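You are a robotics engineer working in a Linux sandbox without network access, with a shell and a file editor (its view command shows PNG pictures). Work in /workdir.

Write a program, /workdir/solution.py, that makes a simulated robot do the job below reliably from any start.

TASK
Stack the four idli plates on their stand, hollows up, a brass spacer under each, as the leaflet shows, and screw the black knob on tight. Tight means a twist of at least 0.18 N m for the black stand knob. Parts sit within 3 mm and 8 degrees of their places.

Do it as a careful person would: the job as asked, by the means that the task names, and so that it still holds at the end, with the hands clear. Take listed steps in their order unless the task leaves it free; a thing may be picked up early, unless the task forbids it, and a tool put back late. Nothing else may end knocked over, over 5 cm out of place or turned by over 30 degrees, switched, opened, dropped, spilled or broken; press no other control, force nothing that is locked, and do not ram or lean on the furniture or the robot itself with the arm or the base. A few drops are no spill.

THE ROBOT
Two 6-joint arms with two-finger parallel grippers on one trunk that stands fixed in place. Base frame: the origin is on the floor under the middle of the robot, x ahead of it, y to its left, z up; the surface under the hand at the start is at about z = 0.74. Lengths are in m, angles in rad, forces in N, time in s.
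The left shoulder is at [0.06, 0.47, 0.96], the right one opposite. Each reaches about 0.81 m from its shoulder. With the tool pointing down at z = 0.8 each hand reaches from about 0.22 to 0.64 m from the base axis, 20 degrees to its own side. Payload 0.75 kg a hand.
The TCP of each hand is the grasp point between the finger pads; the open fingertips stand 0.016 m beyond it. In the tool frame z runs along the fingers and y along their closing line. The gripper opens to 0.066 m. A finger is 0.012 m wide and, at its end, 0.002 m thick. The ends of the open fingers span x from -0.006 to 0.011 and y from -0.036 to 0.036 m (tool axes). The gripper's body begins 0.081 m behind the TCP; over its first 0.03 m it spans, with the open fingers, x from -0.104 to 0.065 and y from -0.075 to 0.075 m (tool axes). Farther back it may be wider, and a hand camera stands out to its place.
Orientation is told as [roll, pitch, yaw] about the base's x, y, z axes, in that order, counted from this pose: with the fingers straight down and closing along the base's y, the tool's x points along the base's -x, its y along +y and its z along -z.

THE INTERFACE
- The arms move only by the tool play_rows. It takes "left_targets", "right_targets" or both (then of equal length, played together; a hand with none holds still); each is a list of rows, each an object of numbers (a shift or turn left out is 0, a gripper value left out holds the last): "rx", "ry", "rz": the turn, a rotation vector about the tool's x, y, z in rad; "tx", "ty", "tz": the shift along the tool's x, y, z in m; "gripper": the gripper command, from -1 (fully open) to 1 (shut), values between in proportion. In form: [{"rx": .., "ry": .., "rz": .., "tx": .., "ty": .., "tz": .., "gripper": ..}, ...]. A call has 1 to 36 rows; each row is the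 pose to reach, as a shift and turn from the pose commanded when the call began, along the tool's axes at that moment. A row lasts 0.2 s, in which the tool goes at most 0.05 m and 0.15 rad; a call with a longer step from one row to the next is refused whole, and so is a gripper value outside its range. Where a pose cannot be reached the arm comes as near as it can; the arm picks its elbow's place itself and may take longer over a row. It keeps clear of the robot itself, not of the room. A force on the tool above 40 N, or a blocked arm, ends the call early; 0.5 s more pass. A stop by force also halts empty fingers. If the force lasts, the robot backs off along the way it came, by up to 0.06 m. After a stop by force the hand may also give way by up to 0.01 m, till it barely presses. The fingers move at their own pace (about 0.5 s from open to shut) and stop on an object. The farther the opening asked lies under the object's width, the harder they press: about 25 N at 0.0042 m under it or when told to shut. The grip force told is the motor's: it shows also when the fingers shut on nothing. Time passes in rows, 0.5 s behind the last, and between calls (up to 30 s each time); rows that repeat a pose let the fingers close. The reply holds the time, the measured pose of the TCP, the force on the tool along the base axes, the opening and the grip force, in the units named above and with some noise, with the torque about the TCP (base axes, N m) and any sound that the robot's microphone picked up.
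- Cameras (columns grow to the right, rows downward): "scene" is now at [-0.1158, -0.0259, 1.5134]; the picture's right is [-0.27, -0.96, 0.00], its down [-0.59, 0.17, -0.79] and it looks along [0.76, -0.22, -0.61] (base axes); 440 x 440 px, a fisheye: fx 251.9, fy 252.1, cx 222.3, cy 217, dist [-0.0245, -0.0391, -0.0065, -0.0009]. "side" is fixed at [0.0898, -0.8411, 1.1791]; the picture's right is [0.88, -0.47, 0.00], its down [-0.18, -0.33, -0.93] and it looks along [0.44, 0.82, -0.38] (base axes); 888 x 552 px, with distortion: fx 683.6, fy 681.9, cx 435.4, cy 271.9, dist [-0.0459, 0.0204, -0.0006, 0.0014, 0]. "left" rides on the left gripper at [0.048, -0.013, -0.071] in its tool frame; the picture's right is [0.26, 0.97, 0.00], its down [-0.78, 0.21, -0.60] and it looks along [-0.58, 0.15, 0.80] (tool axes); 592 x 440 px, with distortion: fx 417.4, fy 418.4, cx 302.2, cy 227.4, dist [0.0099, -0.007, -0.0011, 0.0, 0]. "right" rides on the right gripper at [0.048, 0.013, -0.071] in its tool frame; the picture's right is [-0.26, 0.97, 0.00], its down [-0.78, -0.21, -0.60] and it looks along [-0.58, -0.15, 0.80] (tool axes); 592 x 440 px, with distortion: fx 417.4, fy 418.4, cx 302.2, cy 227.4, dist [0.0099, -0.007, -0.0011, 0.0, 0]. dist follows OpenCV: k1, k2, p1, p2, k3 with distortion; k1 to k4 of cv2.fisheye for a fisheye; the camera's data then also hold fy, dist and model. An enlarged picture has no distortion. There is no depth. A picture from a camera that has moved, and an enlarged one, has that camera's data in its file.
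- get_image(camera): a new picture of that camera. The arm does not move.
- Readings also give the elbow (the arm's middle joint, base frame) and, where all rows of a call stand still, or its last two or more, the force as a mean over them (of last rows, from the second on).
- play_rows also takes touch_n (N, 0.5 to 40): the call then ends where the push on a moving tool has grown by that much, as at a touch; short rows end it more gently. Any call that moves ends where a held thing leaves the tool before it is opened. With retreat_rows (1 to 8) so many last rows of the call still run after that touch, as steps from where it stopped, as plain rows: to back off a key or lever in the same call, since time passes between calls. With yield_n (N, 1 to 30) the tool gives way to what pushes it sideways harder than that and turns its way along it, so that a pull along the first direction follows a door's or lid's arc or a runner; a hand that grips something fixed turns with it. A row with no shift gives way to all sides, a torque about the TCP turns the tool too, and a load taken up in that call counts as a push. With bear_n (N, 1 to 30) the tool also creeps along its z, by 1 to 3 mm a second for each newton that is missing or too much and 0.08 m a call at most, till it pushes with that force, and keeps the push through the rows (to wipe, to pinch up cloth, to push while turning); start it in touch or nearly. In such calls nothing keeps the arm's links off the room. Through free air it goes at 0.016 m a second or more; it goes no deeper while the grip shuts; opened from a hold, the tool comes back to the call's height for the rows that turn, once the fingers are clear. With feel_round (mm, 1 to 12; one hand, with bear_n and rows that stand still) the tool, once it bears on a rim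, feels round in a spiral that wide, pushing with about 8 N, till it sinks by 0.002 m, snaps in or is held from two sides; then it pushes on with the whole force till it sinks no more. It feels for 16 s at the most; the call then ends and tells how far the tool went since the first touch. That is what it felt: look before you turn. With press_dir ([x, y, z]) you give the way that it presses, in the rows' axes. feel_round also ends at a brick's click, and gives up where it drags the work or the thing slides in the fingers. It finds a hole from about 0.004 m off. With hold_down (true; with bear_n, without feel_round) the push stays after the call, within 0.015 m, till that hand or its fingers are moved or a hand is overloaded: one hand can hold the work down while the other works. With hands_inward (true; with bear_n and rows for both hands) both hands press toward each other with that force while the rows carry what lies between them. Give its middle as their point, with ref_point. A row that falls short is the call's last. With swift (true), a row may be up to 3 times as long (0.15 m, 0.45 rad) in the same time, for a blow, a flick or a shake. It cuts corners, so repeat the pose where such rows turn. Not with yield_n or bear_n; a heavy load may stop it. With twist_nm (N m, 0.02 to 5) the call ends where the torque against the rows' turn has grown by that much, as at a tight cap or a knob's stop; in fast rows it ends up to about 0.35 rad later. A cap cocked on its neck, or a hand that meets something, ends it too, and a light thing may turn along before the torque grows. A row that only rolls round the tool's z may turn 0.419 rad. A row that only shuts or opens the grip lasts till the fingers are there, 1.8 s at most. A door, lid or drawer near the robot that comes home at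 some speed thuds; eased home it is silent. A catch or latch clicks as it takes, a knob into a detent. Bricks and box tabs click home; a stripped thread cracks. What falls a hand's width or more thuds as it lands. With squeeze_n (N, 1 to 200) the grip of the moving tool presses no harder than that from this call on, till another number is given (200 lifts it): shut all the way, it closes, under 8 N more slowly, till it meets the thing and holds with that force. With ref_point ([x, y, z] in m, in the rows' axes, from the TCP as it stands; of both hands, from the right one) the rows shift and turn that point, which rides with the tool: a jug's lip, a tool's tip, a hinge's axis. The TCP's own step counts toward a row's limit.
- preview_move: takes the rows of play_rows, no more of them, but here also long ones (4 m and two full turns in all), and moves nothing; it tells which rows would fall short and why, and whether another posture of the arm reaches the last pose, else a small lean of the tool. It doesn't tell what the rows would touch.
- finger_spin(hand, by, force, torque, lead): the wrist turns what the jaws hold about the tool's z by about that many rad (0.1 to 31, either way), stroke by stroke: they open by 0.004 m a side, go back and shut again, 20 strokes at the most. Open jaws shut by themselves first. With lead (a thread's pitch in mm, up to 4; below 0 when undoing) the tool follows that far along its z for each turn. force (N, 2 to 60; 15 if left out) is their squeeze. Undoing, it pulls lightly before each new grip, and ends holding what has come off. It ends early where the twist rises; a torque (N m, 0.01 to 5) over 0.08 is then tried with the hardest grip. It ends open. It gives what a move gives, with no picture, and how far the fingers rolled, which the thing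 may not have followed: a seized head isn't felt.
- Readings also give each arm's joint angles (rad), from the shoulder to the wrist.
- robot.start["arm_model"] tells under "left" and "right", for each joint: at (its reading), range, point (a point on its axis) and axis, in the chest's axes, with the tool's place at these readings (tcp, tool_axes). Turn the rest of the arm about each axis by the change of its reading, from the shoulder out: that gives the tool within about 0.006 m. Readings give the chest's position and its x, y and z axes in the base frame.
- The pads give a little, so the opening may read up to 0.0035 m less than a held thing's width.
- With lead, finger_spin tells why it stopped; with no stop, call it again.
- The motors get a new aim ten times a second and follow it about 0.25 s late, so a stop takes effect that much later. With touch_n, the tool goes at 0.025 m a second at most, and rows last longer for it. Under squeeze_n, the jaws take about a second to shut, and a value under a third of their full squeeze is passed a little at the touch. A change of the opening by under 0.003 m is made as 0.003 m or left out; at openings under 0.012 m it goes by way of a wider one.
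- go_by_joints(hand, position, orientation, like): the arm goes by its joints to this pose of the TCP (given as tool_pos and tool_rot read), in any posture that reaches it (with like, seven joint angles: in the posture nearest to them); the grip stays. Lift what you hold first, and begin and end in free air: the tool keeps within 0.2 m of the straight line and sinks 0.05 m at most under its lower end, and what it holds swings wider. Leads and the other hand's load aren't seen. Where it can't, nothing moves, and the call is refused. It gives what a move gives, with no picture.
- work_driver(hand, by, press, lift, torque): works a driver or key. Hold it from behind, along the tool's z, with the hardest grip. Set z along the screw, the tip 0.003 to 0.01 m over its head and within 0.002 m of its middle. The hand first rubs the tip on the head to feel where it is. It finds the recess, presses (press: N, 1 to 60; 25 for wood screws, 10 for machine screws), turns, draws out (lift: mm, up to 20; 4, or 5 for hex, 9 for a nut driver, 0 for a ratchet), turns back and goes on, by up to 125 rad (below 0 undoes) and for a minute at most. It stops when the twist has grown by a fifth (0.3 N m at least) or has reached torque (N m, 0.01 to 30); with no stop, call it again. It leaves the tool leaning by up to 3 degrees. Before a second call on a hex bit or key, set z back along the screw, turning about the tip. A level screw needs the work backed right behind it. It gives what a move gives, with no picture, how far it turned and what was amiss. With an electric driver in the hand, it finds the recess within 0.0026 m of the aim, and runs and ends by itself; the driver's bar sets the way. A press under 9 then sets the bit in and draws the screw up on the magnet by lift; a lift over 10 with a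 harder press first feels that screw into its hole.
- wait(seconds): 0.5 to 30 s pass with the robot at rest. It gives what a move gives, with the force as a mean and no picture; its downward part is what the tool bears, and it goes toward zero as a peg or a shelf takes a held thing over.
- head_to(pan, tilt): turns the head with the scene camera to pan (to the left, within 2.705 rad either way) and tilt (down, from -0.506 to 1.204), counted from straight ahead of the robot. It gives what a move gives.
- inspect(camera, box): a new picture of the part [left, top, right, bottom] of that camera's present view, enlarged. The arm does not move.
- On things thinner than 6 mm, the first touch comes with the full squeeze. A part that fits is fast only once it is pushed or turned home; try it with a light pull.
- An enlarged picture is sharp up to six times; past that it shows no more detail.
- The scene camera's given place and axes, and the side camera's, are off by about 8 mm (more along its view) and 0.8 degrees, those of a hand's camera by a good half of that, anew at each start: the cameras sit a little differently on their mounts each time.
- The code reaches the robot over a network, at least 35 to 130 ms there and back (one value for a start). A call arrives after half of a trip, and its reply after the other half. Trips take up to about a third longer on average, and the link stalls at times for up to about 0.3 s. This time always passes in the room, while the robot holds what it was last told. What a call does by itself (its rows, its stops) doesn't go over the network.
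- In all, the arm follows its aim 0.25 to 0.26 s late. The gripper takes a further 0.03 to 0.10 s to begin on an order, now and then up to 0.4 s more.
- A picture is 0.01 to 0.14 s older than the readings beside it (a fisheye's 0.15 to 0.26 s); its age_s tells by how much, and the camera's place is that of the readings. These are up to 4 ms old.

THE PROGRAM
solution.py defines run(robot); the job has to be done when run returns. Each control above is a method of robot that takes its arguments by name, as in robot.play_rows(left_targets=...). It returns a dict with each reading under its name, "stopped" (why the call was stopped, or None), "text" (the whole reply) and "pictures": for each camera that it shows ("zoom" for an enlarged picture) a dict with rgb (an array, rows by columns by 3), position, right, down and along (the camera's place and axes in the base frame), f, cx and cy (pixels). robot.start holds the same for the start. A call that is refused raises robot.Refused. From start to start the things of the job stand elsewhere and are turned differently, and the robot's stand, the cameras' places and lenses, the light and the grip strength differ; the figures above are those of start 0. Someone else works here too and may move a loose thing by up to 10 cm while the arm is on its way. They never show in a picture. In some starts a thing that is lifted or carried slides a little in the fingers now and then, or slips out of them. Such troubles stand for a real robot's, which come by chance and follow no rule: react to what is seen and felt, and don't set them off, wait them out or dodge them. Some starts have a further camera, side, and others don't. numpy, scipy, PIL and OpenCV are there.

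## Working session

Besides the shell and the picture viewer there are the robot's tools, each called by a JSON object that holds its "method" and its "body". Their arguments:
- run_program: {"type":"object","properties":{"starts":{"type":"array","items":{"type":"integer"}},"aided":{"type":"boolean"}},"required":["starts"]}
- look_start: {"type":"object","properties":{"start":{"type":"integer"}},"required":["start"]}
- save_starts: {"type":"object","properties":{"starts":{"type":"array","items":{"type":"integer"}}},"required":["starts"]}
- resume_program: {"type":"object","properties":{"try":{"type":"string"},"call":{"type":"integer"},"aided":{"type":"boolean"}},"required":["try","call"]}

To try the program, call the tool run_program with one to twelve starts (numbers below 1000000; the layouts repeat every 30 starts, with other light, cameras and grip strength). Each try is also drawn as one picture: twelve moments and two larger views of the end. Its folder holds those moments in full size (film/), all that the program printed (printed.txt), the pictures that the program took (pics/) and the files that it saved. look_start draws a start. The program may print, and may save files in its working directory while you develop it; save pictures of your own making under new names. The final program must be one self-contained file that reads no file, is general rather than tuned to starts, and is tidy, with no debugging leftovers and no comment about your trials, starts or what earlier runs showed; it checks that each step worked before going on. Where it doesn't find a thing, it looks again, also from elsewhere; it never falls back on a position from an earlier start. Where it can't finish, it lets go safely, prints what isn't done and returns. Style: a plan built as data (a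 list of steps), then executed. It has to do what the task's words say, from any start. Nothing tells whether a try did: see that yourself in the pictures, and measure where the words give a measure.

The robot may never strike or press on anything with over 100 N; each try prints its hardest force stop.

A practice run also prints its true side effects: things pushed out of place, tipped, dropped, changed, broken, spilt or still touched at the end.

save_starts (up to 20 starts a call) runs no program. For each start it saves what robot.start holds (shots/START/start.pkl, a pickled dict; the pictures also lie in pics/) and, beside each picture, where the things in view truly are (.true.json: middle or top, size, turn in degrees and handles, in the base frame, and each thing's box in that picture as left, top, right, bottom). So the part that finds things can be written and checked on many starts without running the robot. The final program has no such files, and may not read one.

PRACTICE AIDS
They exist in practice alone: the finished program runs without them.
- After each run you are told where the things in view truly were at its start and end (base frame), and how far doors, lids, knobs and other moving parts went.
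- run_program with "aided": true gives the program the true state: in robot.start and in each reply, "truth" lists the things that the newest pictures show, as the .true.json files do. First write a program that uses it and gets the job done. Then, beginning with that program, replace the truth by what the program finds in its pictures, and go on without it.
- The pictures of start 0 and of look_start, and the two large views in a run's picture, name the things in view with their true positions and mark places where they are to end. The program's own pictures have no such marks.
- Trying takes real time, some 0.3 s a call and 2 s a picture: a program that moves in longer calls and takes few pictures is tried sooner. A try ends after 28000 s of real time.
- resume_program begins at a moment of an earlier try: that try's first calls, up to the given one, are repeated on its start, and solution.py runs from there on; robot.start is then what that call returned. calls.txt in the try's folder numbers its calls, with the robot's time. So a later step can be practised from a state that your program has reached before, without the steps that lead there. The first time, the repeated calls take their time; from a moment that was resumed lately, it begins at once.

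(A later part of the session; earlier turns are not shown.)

```bash
cd /workdir && cat src/40_survey.py src/50_arm.py src/55_head.py
```

```text
# ---------------------------------------------------------------- surveying the table

NEAR, FAR, WIDE = 0.16, 0.82, 0.76       # the part of the table that is surveyed
CELL = 0.00125


def mosaic(views):
    """Pictures from one place, joined into one whose pixels are equal squares of the table top."""
    eye = views[0].pos
    x, y = np.meshgrid(np.arange(FAR, NEAR, -CELL), np.arange(WIDE, -WIDE, -CELL), indexing='ij')
    points = np.stack([x, y, np.full_like(x, TABLE)], -1)
    total, weights = np.zeros(points.shape), np.full(x.shape, 1e-6)
    for view in views:
        uv = view.project(points)
        weight = np.clip(np.minimum(uv, [view.w - 1, view.h - 1] - uv).min(2), 0, 20) * view.f[0] ** 4 * 1e-11
        total += weight[..., None] * sample(view.rgb, uv)
        weights += weight
    top = View(dict(rgb=total / weights[..., None], position=eye, right=[0, -1, 0], down=[-1, 0, 0], along=-UP,
                    f=(eye[2] - TABLE) / CELL, cx=(WIDE - eye[1]) / CELL, cy=(FAR - eye[0]) / CELL))
    top.points, top.seen = points, weights > 1e-3
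    return top


def ring_mean(image, inner, outer):
    n = int(outer / CELL) + 1
    r = CELL * np.hypot(*np.mgrid[-n:n + 1, -n:n + 1])
    kernel = np.float32((r >= inner) & (r <= outer))
    return cv2.filter2D(image, -1, kernel / kernel.sum())


def best_places(points, scores, least, apart, count):
    places = []
    while len(places) < count and scores.max() > least:
        places.append(points[scores.argmax()])
        scores = np.where(np.linalg.norm(points - places[-1], axis=1) < apart, least, scores)
    return places


def likely_places(top, kind, floor):
    """Where things of a kind may stand, the likeliest first."""
    if kind in ('plate', 'foot'):
        radius, rim = (PLATE_RADIUS, PLATE_FACE + 0.002) if kind == 'plate' else (FOOT_RADIUS, FOOT_RIM)
        middle = np.array([(NEAR + FAR) / 2, 0, floor])
        shifts = grid([(FAR - NEAR) / 2, WIDE, 0], 0.005)
        scores = shift_scores(top, top.tones, arc_edges(middle, LEVEL, radius, rim, 36), shifts, 2.5, 0.1)
        return best_places(middle + shifts, scores, 0.2, 0.05, 6)
    if kind == 'spacer':
        red, green, blue = np.moveaxis(top.tones, 2, 0)
        yellow = np.minimum(green - blue, 0.25 + 2 * (red - green)) - 1.5 * np.maximum(red - green - 0.3, 0)
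        scores = np.minimum(ring_mean(yellow, 0.005, 0.008) - ring_mean(yellow, 0.012, 0.016),
                            ring_mean(top.grey, 0.005, 0.008) - ring_mean(top.grey, 0, 0.0025))
        height, least = SPACER_HEIGHT, 0.08
    else:
        brightest = top.tones.max(2)
        dark = np.clip((np.median(brightest[top.seen]) - 0.45 - brightest) / 0.2, 0, 1)
        scores = ring_mean(dark, 0, 0.015) - 2 * ring_mean(dark, 0.027, 0.035)
        height, least = KNOB_HEIGHT - 0.009, 0.3
    points = top.points.reshape(-1, 3)
    points = top.pos + (points - top.pos) * (top.pos[2] - floor - height) / (top.pos[2] - TABLE) - height * UP
    return best_places(points, scores.ravel(), least, 0.017 if kind == 'spacer' else 0.04, 6)


def free_room(top, foot, height):
    """For each pixel of the table, how far the bare table top reaches round it. What the stand hides,
    with plates up to this height, counts as bare."""
    tones = cv2.GaussianBlur(top.tones, (0, 0), 1.0)
    distance = np.linalg.norm(top.points[..., :2] - foot[:2], axis=2)
    change = tones - np.median(tones[(distance > 0.085) & (distance < 0.11) & (top.points[..., 0] < foot[0] + 0.03)], 0)
    light = change.mean(2)
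    bare = np.uint8((np.abs(change - light[..., None]).max(2) < 0.12) & (np.abs(light) < 0.4))
    bare[distance < FOOT_RADIUS + 0.006] = 1
    for length, width in ((ROD_TOP, 0.02), (height, 0.2 * (height > 0.04))):
        ends = top.project(np.array([foot, foot + length * UP])).round().astype(int).tolist()
        cv2.line(bare, *map(tuple, ends), 1, 1 + int(width / CELL))
    bare = cv2.morphologyEx(bare, cv2.MORPH_CLOSE, np.ones((3, 3), np.uint8))
    return CELL * cv2.distanceTransform(np.pad(bare, 1), cv2.DIST_L2, cv2.DIST_MASK_PRECISE)[1:-1, 1:-1]


class Eye:
    """What any camera can do with its method look()."""

    def table(self):
        return mosaic([self.look()])

    def find(self, kind, near, reach):
        """A thing that stands near a guessed place, or None. It is given the guess's height."""
        radius = {'plate': PLATE_RADIUS, 'foot': FOOT_RADIUS}.get(kind, KNOB_RADIUS)
        view = self.look(ball(near, radius + reach + 0.01))
        if kind == 'plate':
            thing = find_plate(view, near, reach)
        else:
            thing = find_outline(view, kind, near, [reach, reach, 0.01 if kind == 'foot' else 0], lean=0.01)
            thing = thing if thing.quality > 0.6 else None
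        if thing is not None:
            middle = thing.at(MIDDLE[kind]) - view.pos
            thing.seen_height, thing.eye, thing.ray = thing.base[2], view.pos, view.R.T @ unit(middle)
            thing.base = view.pos + middle * (near[2] + MIDDLE[kind] - view.pos[2]) / middle[2] - MIDDLE[kind] * UP
        return thing

    def gather(self, top, kind, floor):
        """The things of a kind in a view of the table, each borne out by an enlarged picture."""
        things = []
        for place in likely_places(top, kind, floor):
            thing = self.find(kind, place, 0.012)
            if thing is not None and all(np.linalg.norm(thing.base - other.base) > 0.015 for other in things):
                things.append(thing)
                yield thing


# ---------------------------------------------------------------- the arms

SIDES = ('left', 'right')
JOINTS = [0, 1, 3, 4, 5, 6]
OPEN = 0.066
WRIST = 0.2                              # from the wrist's middle to the TCP
SLACK = np.array([0.003, 0.010, 0.0045, 0.0035, 0.0035, 0.003])     # friction's dead band in each joint
CAMERA_PLACE = {'left': np.array([0.0484, -0.01285, -0.0706]), 'right': np.array([0.0484, 0.01285, -0.0706])}
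CAMERA_AXES = {'left': turn([-0.54376, -0.41816, 1.26407]), 'right': turn([-0.44824, -0.58211, 1.75944])}


class Chain:
    """An arm's kinematics, from the model that the robot tells."""

    def __init__(self, start, side):
        model = start['arm_model'][side]
        chest, chest_axes = np.array(start['chest position']), np.array(start['chest axes']).T
        self.at = np.array(model['at'])[JOINTS]
        self.range = np.array(model['range'])[JOINTS]
        self.points = np.array(model['point'])[JOINTS] @ chest_axes.T + chest
        self.axes = np.array([unit(chest_axes @ model['axis'][j]) for j in JOINTS])
        self.tcp = chest_axes @ model['tcp'] + chest
        self.tool = Rotation.from_matrix(chest_axes @ np.array(model['tool_axes']).T).as_matrix()
        self.shoulder = self.points[1]
        self.sign = np.sign(self.axes[0, 2])
        self.reach = sum(np.linalg.norm(self.points[a] - self.points[b]) for a, b in ((1, 2), (2, 4)))

    def forward(self, q):
        """The tool's place and axes, and each joint's point and axis."""
        R, t = np.eye(3), np.zeros(3)
        points, axes = [], []
        for point, axis, angle in zip(self.points, self.axes, q - self.at):
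            points.append(R @ point + t)
            axes.append(R @ axis)
            step = turn(axis * angle)
            t, R = t + R @ (point - step @ point), R @ step
        return R @ self.tcp + t, R @ self.tool, np.array(points), np.array(axes)

    def error(self, q, p, R):
        """How far a pose lies from that of q, and the Jacobian at q."""
        here, axes_here, points, axes = self.forward(q)
        return np.r_[p - here, turn_of(R @ axes_here.T)], np.vstack([np.cross(axes, here - points).T, axes.T])

    def inverse(self, p, R, seed=None):
        """Joint angles for a pose, or None."""
        if np.linalg.norm(p - WRIST * R[:, 2] - self.shoulder) > self.reach - 0.003:
            return None
        if seed is None:
            bearing = azimuth_of(p - WRIST * R[:, 2] - self.shoulder)
            seed = [self.sign * bearing, 0.2, 1.7, 0, 1.2, self.sign * wrap(bearing - heading_of(R))]
        q = np.array(seed, float)
        for _ in range(40):
            e, J = self.error(q, p, R)
            if np.abs(e).max() < 2e-5:
                return q
            step = np.linalg.solve(J.T @ J + 1e-5 * np.eye(6), J.T @ e)
            q = np.clip(q + step * min(1, 0.4 / np.abs(step).max()), self.range[:, 0] + 0.08, self.range[:, 1] - 0.08)
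        return None


class Arm(Eye):
    """One arm with its camera. Poses are true ones: the motors' readings with the offsets that
    the arm has learned from its own pictures."""

    def __init__(self, body, side):
        self.body, self.side = body, side
        self.chain = Chain(body.now, side)
        self.offsets, self.mount, self.finger_mount = np.zeros(6), np.zeros(6), np.zeros(6)
        self.lag = np.zeros(6)           # how far the command is reckoned to lie ahead of the motors
        self.sightings = []
        self.held, self.origin = None, None      # the held thing in tool axes, and as it stood before
        self.lens = View(body.now['pictures'][side])
        self.read()

    def read(self):
        """Joint angles from the last reply, refined by the finer reading of the TCP's place."""
        now = self.body.now
        q = np.array(now[self.side + '_joint angles'])[JOINTS]
        R = Rotation.from_euler('xyz', now[self.side + '_tool_rot']).as_matrix() @ hand_frame(0, 0)
        e, J = self.chain.error(q, np.array(now[self.side + '_tool_pos']), R)
        weight = np.array([4, 4, 4, 0.6, 0.6, 0.6]) ** 2
        self.q = q + np.linalg.solve(J.T @ (weight[:, None] * J) + 0.3 * np.eye(6), J.T @ (weight * e))
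        self.opening = now[self.side + '_gripper_width']

    def pose(self, q=None):
        return self.chain.forward((self.q if q is None else q) + self.offsets)[:2]

    def joints_for(self, p, R, seed=None):
        q = self.chain.inverse(p, R, None if seed is None else seed + self.offsets)
        return None if q is None else q - self.offsets

    def bearing(self, point):
        return azimuth_of(point - self.chain.shoulder)

    def camera(self, p, R, mount=None):
        mount = self.mount if mount is None else mount
        return p + R @ (CAMERA_PLACE[self.side] + mount[:3]), R @ turn(mount[3:]) @ CAMERA_AXES[self.side]

    def viewpoint(self, target, azimuth, elevation, distance):
        """The tool pose from which the camera looks at target along azimuth, down by elevation."""
        along = CAMERA_AXES[self.side][:, 2]
        tilt = math.acos(math.sin(elevation) / math.hypot(along[0], along[2])) - math.atan2(-along[0], along[2])
        R = hand_frame(azimuth - azimuth_of(hand_frame(0, tilt) @ along), tilt)
        return target - distance * R @ along - R @ CAMERA_PLACE[self.side], R

    def look(self, points=None):
        """A picture, enlarged to what holds the points if any are given."""
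        p, R = self.pose()
        self.lens.pos, self.lens.R = self.camera(p, R)
        view = self.body.picture(self.side, None if points is None else self.lens.box_round(points))
        view.pos, view.R = self.lens.pos, self.lens.R
        view.hands = [(*arm.pose(), arm.opening) for arm in self.body.arms.values()]
        return view

    # Learning the offsets

    def note_fingers(self, view):
        pose = view.pos, view.R, view.hands
        view.pos, view.R, view.hands = CAMERA_PLACE[self.side], CAMERA_AXES[self.side], []
        mount = find_mount(view, self.opening)
        view.pos, view.R, view.hands = pose
        return mount

    def note_plate(self, view, plate, name, height):
        """Keeps a sighting of a plate that lies level at this height; name ties sightings of one plate together."""
        self.sightings.append((self.q, view.R.T @ (plate.base - view.pos), view.R.T @ plate.axes, name, height))

    def learn(self):
        """Fits the joints' and the camera's offsets so that all sightings agree."""
        names = sorted({s[3] for s in self.sightings})

        def seen(x):
            rows = []
            for q, base, axes, _, _ in self.sightings:
                eye, eye_axes = self.camera(*self.chain.forward(q + x[:6])[:2], x[6:12])
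                axes = eye_axes @ axes
                rows.append(np.r_[eye + eye_axes @ base, axes[:2, 2], azimuth_of(axes[:, 0])])
            return np.array(rows)

        def residual(x):
            rows, out = seen(x), []
            for name in names:
                mine = [i for i, s in enumerate(self.sightings) if s[3] == name]
                group = rows[mine]
                group[:, 5] = wrap(group[:, 5] - group[0, 5], THIRD)
                mean = group.mean(0)
                out.append(((group - mean) / [4e-4, 4e-4, 4e-4, 0.002, 0.002, 0.003]).ravel())
                out.append([(mean[2] - self.sightings[mine[0]][4]) / 5e-4, mean[3] / 0.002, mean[4] / 0.002])
            return np.concatenate(out)

        prior = np.r_[self.offsets[0], np.zeros(5), self.finger_mount]
        spread = [1e-4, 0.01, 0.01, 0.045, 0.03, 0.04, 3e-4, 3e-4, 4e-4, 0.003, 0.003, 0.003]
        x, _, r = robust_fit(residual, np.r_[self.offsets, self.mount], prior, spread, 7)
        self.offsets, self.mount = x[:6], x[6:]
        return np.median(np.abs(r))

    # Moving

    def track(self, waypoints, step=0.035, spin=0.13):
        """Joint angles, one set a row, along straight lines through the waypoints (place, axes)."""
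        q, path = self.q, []
        p0, R0 = self.pose()
        for p1, R1 in waypoints:
            aside = [wrap(heading_of(R) - self.bearing(p)) for p, R in ((p0, R0), (p1, R1))]
            swing = aside[1] - aside[0] + wrap(self.bearing(p1) - self.bearing(p0))
            rest = turn_of(turn(-UP * swing) @ R1 @ R0.T)
            n = max(1, math.ceil(np.linalg.norm(p1 - p0) / step), math.ceil(math.hypot(swing, np.linalg.norm(rest)) / spin))
            for s in np.arange(1, n + 1) / n:
                q = self.joints_for(p0 + s * (p1 - p0), turn(UP * swing * s) @ turn(rest * s) @ R0, q)
                if q is None:
                    raise Trouble(f'the {self.side} arm cannot reach {np.round(p1, 3)}')
                path.append(q)
            p0, R0 = p1, R1
        return path

    def rows(self, path):
        """Rows for play_rows; each joint is aimed beyond its goal by its dead band."""
        start = self.q + self.lag
        aims, last, lag = [start], self.q, self.lag
        for q in path:
            lag = np.clip(lag + 2 * (q - last), -SLACK, SLACK)
            aims.append(q + lag)
            last = q
        poses = [self.chain.forward(start)[:2]]
        for a, b in zip(aims, aims[1:]):
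            (p0, R0), (p1, R1) = poses[-1], self.chain.forward(b)[:2]
            n = 1 + int(max(np.linalg.norm(p1 - p0) / 0.048, np.linalg.norm(turn_of(R0.T @ R1)) / 0.145))
            poses += [self.chain.forward(a + (b - a) * (i + 1) / n)[:2] for i in range(n)]
        return poses, aims[-1]

    def go(self, *waypoints, step=0.035, opening=None, hold=0, **options):
        path = self.track(waypoints, step)
        return self.body.play({self: path + path[-1:] * hold}, opening, **options)

    def within_reach(self, p, R):
        """This place, drawn in toward the shoulder as far as the reach needs."""
        inward = unit(flat(self.chain.shoulder - p))
        return next((p + d * inward for d in np.arange(0, 0.2, 0.005)
                     if np.linalg.norm(p + d * inward - WRIST * R[:, 2] - self.chain.shoulder) < self.chain.reach - 0.015), p)

    def over(self, p, R, height):
        """Waypoints up to a height, across at it, and down to a pose."""
        ends = [(self.within_reach(np.r_[q[:2], height], S), S) for q, S in (self.pose(), (p, R)) if q[2] < height]
        return ends + [(p, R)]

    def nudge(self, point, shift, R):
        """Shifts a point of the tool a little, with the joints that answer best, and turns the tool toward R."""
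        p, now = self.pose()
        J = self.chain.error(self.q + self.offsets, p, now)[1]
        J[:3] += np.cross(J[3:].T, now @ point).T
        weight = 1 / np.array([3e-4, 3e-4, 6e-4, 0.015, 0.015, 0.015])
        A, e = weight[:, None] * J, weight * np.r_[shift, turn_of(R @ now.T)]
        step = np.linalg.solve(A.T @ A + np.diag((0.3 * SLACK / SLACK.min() ** 2) ** 2 * 0.1), A.T @ e)
        return self.body.play({self: [self.q + step]})

    def point(self, point):
        p, R = self.pose()
        return p + R @ point

    def settle(self, point, target, R, across, upright, tries=12):
        """Nudges until a point of the tool lies at target, within so much across and upright."""
        for _ in range(tries):
            miss = target - self.point(point)
            if math.hypot(*miss[:2]) < across and abs(miss[2]) < upright:
                break
            self.nudge(point, 0.8 * miss * [1, 1, abs(miss[2]) > 0.5 * upright], R)
        return target - self.point(point)

    def swing(self, centre, angle, **options):
        """Turns the tool about the vertical through centre, by this angle or as far as the joints allow.
        Returns how far it meant to turn, and why it was stopped."""
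        p, R = self.pose()
        path = [self.q]
        count = math.ceil(abs(angle) / 0.1)
        for n in range(count):
            S = turn(UP * angle * (n + 1) / count)
            q = self.joints_for(centre + S @ (p - centre), S @ R, path[-1])
            if q is None or q[2] < min(0.3, self.q[2] - 0.1) or abs(q[5]) > max(2.7, abs(self.q[5])):
                break
            path.append(q)
        angle *= (len(path) - 1) / count
        if R[2, 2] > -0.998 or len(path) == 1:
            return angle, self.body.play({self: path[1:] or path}, **options)
        count = math.ceil(abs(angle) / 0.3)
        return angle, self.body.rows({self.side + '_targets': [{'rz': -angle * (n + 1) / count} for n in range(count)]}, **options)

    def pressing(self, force):
        """Options for play_rows that make the tool press straight down."""
        return {'bear_n': force, 'press_dir': (-self.pose()[1][2]).tolist()}

    def twist(self):
        """The torque about the vertical that the wrist's last joint bears."""
        along = self.chain.forward(self.q)[1][:, 2]
        return float(np.array(self.body.now[self.side + '_torque']) @ along / along[2])

    def stay(self, rows, opening=None, **options):
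        return self.body.play({self: [self.q] * rows}, opening, **options)


class Body:
    """The robot: its last readings, its arms, and the calls that move them."""

    def __init__(self, robot):
        self.robot, self.now = robot, robot.start
        self.arms = {side: Arm(self, side) for side in SIDES}

    def call(self, name, **arguments):
        try:
            self.now = getattr(self.robot, name)(**arguments)
        except self.robot.Refused as refusal:
            raise Trouble(f'{name} was refused: {refusal}')
        for arm in self.arms.values():
            arm.read()
        return self.now

    def picture(self, camera, box=None):
        if box is None:
            return View(self.robot.get_image(camera=camera)['pictures'][camera])
        return View(self.robot.inspect(camera=camera, box=box)['pictures']['zoom'])

    def rows(self, targets, **options):
        """Plays rows. Only a stop on the twist that was asked for is in order; it is returned."""
        stopped = self.call('play_rows', **targets, **options)['stopped']
        if stopped:
            for side in SIDES:
                self.arms[side].lag *= side + '_targets' not in targets
            if 'twist_nm' not in options or 'torque' not in stopped:
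                raise Trouble(stopped)
        return stopped

    def play(self, paths, opening=None, **options):
        """Plays joint paths on one arm or both. Returns why it was stopped, or None."""
        plans = {arm: arm.rows(path) for arm, path in paths.items()}
        short = {arm: np.abs(np.array(path) - arm.q).max() < 0.03 for arm, path in paths.items()}
        count = max(len(poses) for poses, _ in plans.values()) - 1
        for first in range(0, count, 36):
            targets = {}
            for arm, (poses, _) in plans.items():
                poses = poses + poses[-1:] * (count + 1 - len(poses))
                p0, R0 = poses[first]
                rows = [dict(zip(('tx', 'ty', 'tz', 'rx', 'ry', 'rz'), map(float, np.r_[R0.T @ (p - p0), turn_of(R0.T @ R)])))
                        for p, R in poses[first + 1:first + 37]]
                if opening is not None:
                    rows[0]['gripper'] = float(np.clip(1 - 2 * opening / OPEN, -1, 1))
                targets[arm.side + '_targets'] = rows
            if self.rows(targets, **options):
                return self.now['stopped']
        for arm, (_, aim) in plans.items():
            arm.lag = np.clip(aim - (arm.q if short[arm] else paths[arm][-1]), -SLACK, SLACK)
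        return None


# ---------------------------------------------------------------- the head

class Head(Eye):
    """The scene camera, with the offset of its mount as learned from what the hands saw."""

    def __init__(self, body):
        self.body, self.mount, self.lens = body, np.zeros(6), None

    def aim(self, pan, tilt):
        self.body.call('head_to', pan=pan, tilt=tilt)
        self.lens = self.look()

    def look(self, points=None):
        view = self.body.picture('scene', None if points is None else self.lens.box_round(points))
        view.told = view.pos, view.R
        self.correct(view, self.mount)
        view.hands = [(*arm.pose(), arm.opening) for arm in self.body.arms.values()]
        return view

    @staticmethod
    def correct(view, mount):
        p, R = view.told
        view.pos, view.R = p + R @ mount[:3], R @ turn(mount[3:])

    def table(self):
        boxes = [np.array([[x, y + side, TABLE] for x in (NEAR + 0.06, FAR - 0.08) for side in (-0.23, 0.23)])
                 for y in (-0.4, 0, 0.4)]
        return mosaic([self.look()] + [self.look(box) for box in boxes])

    def agree(self, pairs):
        """Sets the mount's offset and the arms' turn about their bases so that all see the things in
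        the same places. Each pair is an arm, a thing as that arm saw it, and as the head saw it."""
        arms = list(self.body.arms.values())

        def residual(x):
            self.correct(self.lens, x[:6])
            out = []
            for arm, by_arm, by_head in pairs:
                pivot = arm.chain.points[0]
                point = pivot + turn(arm.chain.axes[0] * x[6 + arms.index(arm)]) @ (by_arm.at(MIDDLE[by_arm.kind]) - pivot)
                out.append((self.lens.R.T @ unit(point - self.lens.pos) - by_head.ray) / 0.001)
            return np.concatenate(out)

        x, _, r = robust_fit(residual, np.zeros(8), np.zeros(8), [0.008] * 3 + [0.014] * 3 + [0.02] * 2, 8)
        self.mount = x[:6]
        self.correct(self.lens, self.mount)
        for arm, change in zip(arms, x[6:]):
            arm.offsets[0] += change
        return np.abs(r).max()
```

```bash
cd /workdir && sed -n 1,330p src/60_job.py
```

```text
# ---------------------------------------------------------------- the job

ORDER = ['spacer', 'plate'] * 4 + ['knob']                   # what goes on the rod, from below
HEIGHT = {'spacer': SPACER_HEIGHT, 'plate': HUB_HEIGHT, 'knob': KNOB_HEIGHT}
WIDTH = {'spacer': 2 * SPACER_RADIUS, 'plate': 2 * HUB_RADIUS, 'knob': 2 * KNOB_RADIUS}
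SEATS = TABLE + BOSS_TOP + np.cumsum([0] + [HEIGHT[kind] for kind in ORDER])
TIP = TABLE + ROD_TOP
CRUISE = TIP + 0.07                      # the TCP's height for passing over the rod
GRIP_HEIGHT = {'spacer': 0.0095, 'plate': HUB_HEIGHT - 0.0013, 'knob': 0.0225}
GRIP_POINT = {'spacer': np.array([0.0033, 0, 0.011]), 'plate': np.array([0.0033, 0, 0.011]),
              'knob': np.array([0.0005, 0, 0.009])}
SCREW_POINT = np.array([0.0, 0.0, 0.003])
ROD_POINT = np.array([0.003, 0, 0.008])
ROD_ROOM = 0.118                         # how much rod may stand above the grip of a tilted hand
HAND = np.array([[x, y, z] for y in (-0.075, 0, 0.075) for x, z in ((-0.035, -0.081), (0.035, -0.081))]
                + [[-0.104, y, -0.096] for y in (-0.021, 0.021)] + [[0.07, y, -0.07] for y in (-0.03, 0.03)])
FEEL = [np.zeros(3)] * 2 + [0.0011 * toward(k * THIRD) for k in (0, 1, 2, 0.5, 1.5, 2.5)]
AIM_TWIST, ENOUGH_TWIST = 0.42, 0.28     # as read, with the wrist's own friction; the task asks for 0.18 N m


def need(condition, complaint):
    if not condition:
        raise Trouble(complaint)


class Job:
    def __init__(self, robot):
        self.body = Body(robot)
        self.arms = list(self.body.arms.values())
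        self.head = Head(self.body)
        self.calibrated = False
        self.count = 0                   # how many things are on the rod
        self.unsure = False              # whether one more may have got on
        self.loose = []                  # the things still to be put on, as last seen
        self.stand = None                # the middle of the foot's underside
        self.viewer = None               # the arm whose view of the stand holds at present
        self.yaw = self.due_yaw = 0.0    # how the top plate is turned, and how it should be
        self.table_view = self.foot = self.rim = None

    # Getting about

    def park(self, *arms):
        self.body.play({arm: arm.track(arm.over(arm.chain.shoulder + [0.26, 0, 0.07], hand_frame(0, 0), CRUISE))
                        for arm in arms or self.arms})

    def travel(self, arm, p, R, **options):
        """Moves an arm to a pose, over the rod if it passes near, with the other arm out of the way."""
        for other in self.arms:
            if other is not arm and abs(other.pose()[0][1] - other.chain.shoulder[1]) > 0.05:
                self.park(other)
        here = arm.pose()[0]
        line = here + np.linspace(0, 1, 10)[:, None] * (p - here)
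        near_rod = self.stand is None or np.linalg.norm((line - self.stand)[:, :2], axis=1).min() < 0.2
        arm.go(*arm.over(p, R, CRUISE if near_rod else TRAY + 0.09), **options)

    def viewpoint(self, arm, target, aside, elevation, distance):
        """A pose to look at a target from, flatter than asked where the reach needs it."""
        for flatter in np.arange(0, 35, 4) * DEG:
            p, R = arm.viewpoint(target, arm.bearing(target) + aside, elevation - flatter, distance)
            q = arm.joints_for(p, R)
            if q is not None and q[2] > 0.6:
                return p, R
        raise Trouble(f'the {arm.side} arm cannot get a view of {np.round(target, 2)}')

    def least_tilt(self, arm, target, aside, point, tilts=range(30, 71, 5), bend=0.6):
        """Tool axes, tilted as little as the reach allows, with which a point of the tool gets to target."""
        for tilt in tilts:
            R = hand_frame(arm.bearing(target) + aside, tilt * DEG)
            q = arm.joints_for(target - R @ point, R)
            if q is not None and q[2] > bend:
                return R
        raise Trouble(f'the {arm.side} arm cannot reach the stand')

    def nearest_arm(self, place):
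        return min(self.arms, key=lambda arm: np.linalg.norm(arm.chain.shoulder - place))

    @property
    def tip(self):
        return np.r_[self.stand[:2], TIP]

    # Finding things

    def find_stand(self, eye, top):
        """The stand in a view of the table, by its foot or its top plate. Returns whether it was found."""
        if self.count < 2:
            found = next(eye.gather(top, 'foot', TABLE), None)
        else:
            level = SEATS[2 * (self.count // 2) - 1]
            found = next((plate for plate in eye.gather(top, 'plate', level) if plate.seen_height > level - 0.012), None)
        if found is not None:
            self.foot, self.stand = found, np.r_[found.base[:2], TABLE]
        return found is not None

    def find_loose(self, eye, top, kind):
        """The things of a kind in a view of the table that are not on the rod."""
        things = []
        for thing in eye.gather(top, kind, TRAY) if kind in ORDER[self.count:] else ():
            sight = unit(thing.at(MIDDLE[kind]) - thing.eye)
            rod = np.array([np.r_[self.stand[:2], z + MIDDLE[kind]] for z in SEATS[:self.count + 1]])
            if np.linalg.norm(np.cross(rod - thing.eye, sight), axis=1).min() > 0.012:
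                things.append(thing)
            if len(things) == ORDER[self.count:].count(kind):
                break
        return things

    def other_views(self):
        """Views of the table from the hands, for what the head does not see."""
        for arm in self.arms:
            for x, y in ((0.42, 0.3), (0.42, 0.85), (0.6, 0.5)):
                target = np.array([x, y * arm.chain.shoulder[1], TABLE])
                self.travel(arm, *self.viewpoint(arm, target, 0, 55 * DEG, 0.42), opening=OPEN)
                yield arm, arm.table()

    def survey(self):
        self.viewer = None
        self.park()
        self.head.aim(0.0, 0.9)
        self.table_view = self.head.table()
        if not self.find_stand(self.head, self.table_view):
            need(any(self.find_stand(*view) for view in self.other_views()), 'the stand is nowhere to be seen')
            self.foot = None
            self.park()
        self.loose = [thing for kind in HEIGHT for thing in self.find_loose(self.head, self.table_view, kind)]
        log('survey', mm(self.stand), [(t.kind, mm(t.base[:2]), round(t.quality, 2)) for t in self.loose])

    def choose(self, kind):
        """The next loose thing of a kind: the right side first, and the nearer one first."""
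        things = [thing for thing in self.loose if thing.kind == kind]
        if not things:
            things = next(filter(None, (self.find_loose(*view, kind) for view in self.other_views())), [])
            self.loose += things
        need(things, f'no loose {kind} is to be seen')
        return min(things, key=lambda thing: (thing.base[1] > 0, thing.base[0]))

    def calibrate(self):
        """Each arm looks at two plates from several sides, and so learns how far its readings are off."""
        plates = [thing for thing in self.loose if thing.kind == 'plate']
        need(len(plates) == 4, 'not all plates are to be seen')
        plates = {arm: sorted(plates, key=lambda t: np.linalg.norm(t.base - arm.chain.shoulder)) for arm in self.arms}
        mounts = {arm: [] for arm in self.arms}
        for arm in self.arms:
            arm.sightings = []
        for k, aside, elevation, distance in ((0, 0, 56, 0.26), (0, 0.7, 48, 0.22), (0, -0.7, 48, 0.22),
                                              (1, 0, 32, 0.24), (1, 0, 55, 0.22)):
            self.body.play({arm: arm.track([self.viewpoint(arm, plates[arm][k].at(PLATE_FACE), aside * arm.chain.sign,
                                                           elevation * DEG, distance)]) for arm in self.arms}, OPEN)
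            for arm in self.arms:
                view = arm.look()
                mount, plate = arm.note_fingers(view), find_plate(view, plates[arm][k].base, 0.06)
                if mount is not None:
                    mounts[arm].append(mount)
                if plate is not None:
                    arm.note_plate(view, plate, k, TRAY)
        pairs = []
        for arm in self.arms:
            need(mounts[arm] and len(arm.sightings) >= 4, f'the {arm.side} camera did not make out its fingers or the plates')
            arm.finger_mount = np.median(mounts[arm], 0)
            arm.mount = arm.finger_mount.copy()
            misfit = arm.learn()
            log('learn', arm.side, misfit, dg(arm.offsets), len(mounts[arm]), len(arm.sightings))
            need(misfit < 20, f'the views of the {arm.side} camera do not agree')
            for q, base, _, k, _ in arm.sightings:
                eye, R = arm.camera(*arm.pose(q))
                pairs.append((arm, Thing('plate', eye + R @ base), plates[arm][k]))
        if self.foot is not None:
            self.body.play({arm: arm.track(arm.over(*self.viewpoint(arm, self.stand + 0.08 * UP, 0, 35 * DEG, 0.33), 0.9))
                            for arm in self.arms})
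            feet = [(arm, find_outline(arm.look(), 'foot', self.stand, [0.06, 0.06, 0]), self.foot) for arm in self.arms]
            pairs += [pair for pair in feet if pair[1].quality > 0.5]
            log('feet', [pair[1].quality for pair in feet])
        misfit = self.head.agree(pairs)
        log('agree', misfit, mm(self.head.mount[:3]), dg(self.head.mount[3:]), [dg(a.offsets[0]) for a in self.arms])
        need(misfit < 15, 'the head and the hands do not see things in the same places')
        self.calibrated = True

    # The stand

    def see_stack(self, arm, count, turned=False):
        """Looks whether the stand carries so many things, each in its seat. Returns the top one as seen,
        or None. With turned, the top plate is new or has just been turned on the rod."""
        low = SEATS[2 * (count // 2) - 1] if count >= 2 else TABLE
        for aside in (0, 0.5, -0.5):
            base = np.r_[self.stand[:2], low]
            self.travel(arm, *self.viewpoint(arm, np.r_[base[:2], (low + TIP) / 2], aside, 40 * DEG, 0.22 + 0.55 * (TIP - low)),
                        opening=OPEN)
            if count < 2:
                top = seen = find_outline(arm.look(ball(base, 0.09)), 'foot', base, [0.025, 0.025, 0])
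                log('foot', mm(seen.base - base), seen.quality)
                if seen.quality < 0.5:
                    continue
            else:
                top = seen = find_plate(arm.look(ball(base, 0.1)), base, 0.03)
                if seen is not None: log('top plate', mm(seen.base - base), dg(seen.axis[:2]), dg(wrap(seen.yaw - self.due_yaw, THIRD)), seen.quality)
                if seen is None or abs(seen.base[2] - low) > 0.004 or seen.axis[2] < math.cos(4 * DEG):
                    continue
            if count % 2:
                kind, base = ORDER[count - 1], np.r_[seen.base[:2], SEATS[count - 1]]
                rise = 0.003 * (kind == 'knob')
                top = find_outline(arm.look(ball(base + MIDDLE[kind] * UP, 0.03)), kind, base + rise * UP, [0.002, 0.002, 0.006])
                log('top', kind, mm(top.base - base), top.quality)
                if top.quality < 0.45 or abs(top.base[2] - base[2] - rise) > 0.0035 + rise:
                    continue
            if count >= 2:
                self.due_yaw += 0 if turned else wrap(seen.yaw - self.yaw, THIRD)
                self.yaw = seen.yaw
            self.stand, self.viewer = np.r_[seen.base[:2], TABLE], arm
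            return top
        return None

    def find_tip(self, arm):
        """Takes the bearing of the rod's tip from two sides, and notes where the head sees the foot."""
        need(self.viewer is arm or self.see_stack(arm, self.count), 'the stand is not as it was')
        tip, normals, places = self.tip, [], []
        for aside in (-0.55, 0.55):
            R = self.least_tilt(arm, tip + 0.02 * UP, aside, [-0.012, 0, 0.05])
            arm.go(*arm.over(tip - R @ [-0.012, 0, 0.05], R, TIP + 0.03))
            view = arm.look(ball(tip - 0.01 * UP, 0.02))
            rod = find_rod(view, tip, min(0.025, TIP - SEATS[self.count] - 0.002), 0.005)
            log('  rod', rod.quality)
            need(rod.quality > 0.4, "the rod's tip is not where it should be")
            normals.append(unit(np.cross(UP, rod.base - view.pos))[:2])
            places.append(normals[-1] @ rod.base[:2])
        self.stand = np.r_[np.linalg.solve(normals, places), TABLE]
        self.rim = self.see_rim(self.stand, 0.008)
        log('rod', mm(self.stand[:2]), mm(self.tip - tip))

    def see_rim(self, near, reach):
        front = near + 0.5 * FOOT_RADIUS * unit(flat(self.head.lens.pos - near))
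        rim = find_outline(self.head.look(ball(front, FOOT_RADIUS)), 'rim', near, [reach, reach, 0])
        log('rim', mm(rim.base - near), rim.quality)
        return rim

    def stand_is_still_there(self):
        rim = self.see_rim(self.rim.base, 0.004)
        return self.rim.quality < 0.4 or (rim.quality > 0.5 * self.rim.quality and np.linalg.norm(rim.base - self.rim.base) < 0.003)

    def better_place(self):
        """A free place for the stand that both arms reach well, or None if it is well enough where it is."""
        room = free_room(self.table_view, self.stand, SEATS[self.count] - TABLE)
        spots = np.vstack([self.stand, self.table_view.points[room > FOOT_RADIUS + 0.008]])
        room = np.r_[0.1, room[room > FOOT_RADIUS + 0.008]]
        left, right = (np.linalg.norm((spots - arm.chain.shoulder)[:, :2], axis=1) for arm in self.arms)
        cost = (10 * np.maximum(right - 0.525, 0) + 5 * np.maximum(left - 0.61, 0)
                + 0.3 * np.linalg.norm(spots - self.stand, axis=1) + 3 * np.maximum(0.1 - room, 0))
        log('place', mm(self.stand), mm(spots[cost.argmin()]), cost[0], cost.min(), left[cost.argmin()], right[cost.argmin()])
        return spots[cost.argmin()] if cost[0] > cost.min() + 0.15 else None

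    def bring_stand(self):
        """Lifts the stand a little by its rod and sets it down where both arms reach over it."""
        goal = self.better_place() if self.count < 7 else None
        if goal is None:
            return
        arm = self.nearest_arm(self.stand)
        self.find_tip(arm)
        grip = self.tip - 0.028 * UP
        R = self.least_tilt(arm, grip + 0.04 * UP, 0, ROD_POINT)
        self.viewer = None
        arm.go(*arm.over(grip - R @ ROD_POINT - 0.045 * toward(heading_of(R)), R, TIP + 0.03), opening=0.045)
        arm.go((grip - R @ ROD_POINT, R), step=0.015)
        arm.settle(ROD_POINT, grip, R, 0.001, 0.003)
        arm.stay(3, 0)
        log('rod width', arm.opening, dg(math.acos(-R[2, 2])))
        need(arm.opening > 0.002, 'the fingers missed the rod')
        lift = (0.032 + 0.002 * self.count) * UP
        p, R = arm.pose()
        arm.go((p + lift, R), step=0.008)
        log('lifted', mm(arm.pose()[0] - p))
        p, R = arm.pose()
        arm.go((p + flat(goal - arm.point(ROD_POINT)), R), step=0.01, hold=2)
        p, R = arm.pose()
        arm.go((p - lift, R), step=0.004, hold=1)
        arm.stay(2, 0.045)
        self.stand = np.r_[arm.point(ROD_POINT)[:2], TABLE]
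        p, R = arm.pose()
        arm.go((p - 0.06 * toward(heading_of(R)) + 0.01 * UP, R), step=0.02)
        need(self.see_stack(arm, self.count), 'the stand is not where it was set down')
        log('set down', mm(self.stand - goal))
        need(np.linalg.norm(self.stand - goal) < 0.02, 'the stand is not where it should be')

    # Taking a thing up

    def clearance(self, thing, p, R):
        """How near the open fingers and the hand come to other things."""
        half = WIDTH[thing.kind] / 2 + 0.007
        fingers = np.array([[x, s * (half + 0.003 + 0.43 * back), FINGER_END - back] for s in (1, -1)
                            for back in (0, 0.01, 0.02, 0.04) for x in (-0.002 - 0.3 * back, 0.009 + 0.21 * back)])
        points = p + np.vstack([fingers, HAND]) @ R.T
        others = [(t.base, PLATE_RADIUS if t.kind == 'plate' else WIDTH[t.kind] / 2, t.base[2] + HEIGHT[t.kind])
                  for t in self.loose if np.linalg.norm(t.base - thing.base) > 0.012]
        others += [(self.stand, PLATE_RADIUS, SEATS[self.count]), (self.stand, 0.02, 2.0)]
        return min(np.maximum(np.linalg.norm((points - base)[:, :2], axis=1) - radius, points[:, 2] - top).min()
                   for base, radius, top in others)

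    def placing_axes(self, arm, held):
        """Tool axes that set a held thing upright over the rod, a plate turned against the one below."""
        R = frame_of(hand_frame(0, 0) @ held.axis).T @ hand_frame(0, 0)
        swing = arm.bearing(self.tip) - heading_of(R)
        if held.kind == 'plate' and self.count > 1:
            swing += wrap(self.due_yaw + THIRD / 2 - azimuth_of((R @ held.axes)[:, 0]) - swing, THIRD)
        return turn(UP * swing) @ R

    def choose_grip(self, arm, thing):
        """The tool's axes for taking a thing such that it can be put on the rod as well."""
        point, options = GRIP_POINT[thing.kind], []
        for tilt in (0, 12, 25, 41) if thing.kind == 'knob' else (25, 33, 41, 50):
            for aside in np.arange(-150, 151, 10) * DEG:
                R = frame_of(thing.axis) @ hand_frame(arm.bearing(thing.base) + aside, tilt * DEG)
                p = thing.at(GRIP_HEIGHT[thing.kind]) - R @ point
                held = Thing(thing.kind, R.T @ (thing.base - p), R.T @ thing.axes)
                S = self.placing_axes(arm, held)
                joints = [arm.joints_for(*pose) for pose in ((p, R), (p + 0.04 * UP, R), (self.tip + 0.02 * UP - S @ held.base, S))]
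                if any(q is None or q[2] < 0.35 for q in joints):
                    continue
                options.append((0.12 * tilt + 0.5 * abs(aside) + 2 * wrap(heading_of(S) - arm.bearing(self.tip)) ** 2
                                + sum(15 * max(0.4 - q[4], 0) + 3 * max(0.9 - q[2], 0) for q in joints)
                                + 400 * max(0.012 - self.clearance(thing, p, R), 0), R, tilt, aside, joints))
        need(options, f'the {thing.kind} is out of reach')
        best = min(options, key=lambda option: option[0])
        log('grip', best[0], best[2], dg(best[3]), best[4][0].round(2), best[4][2].round(2))
        return best[1]

    def look_at(self, arm, thing):
        """A loose thing as the hand's camera sees it from a little way off."""
        for aside in (0, 0.6):
            self.travel(arm, *self.viewpoint(arm, thing.at(MIDDLE[thing.kind]), aside, 50 * DEG, 0.22), opening=OPEN)
            if thing.kind == 'plate':
                seen = find_plate(arm.look(), thing.base, 0.03)
            else:
                seen = find_outline(arm.look(ball(thing.base, 0.04)), thing.kind, thing.base, [0.012, 0.012, 0.005])
            if seen is not None: log('look', thing.kind, mm(seen.base - thing.base), dg(seen.axis[:2]), seen.quality)
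```

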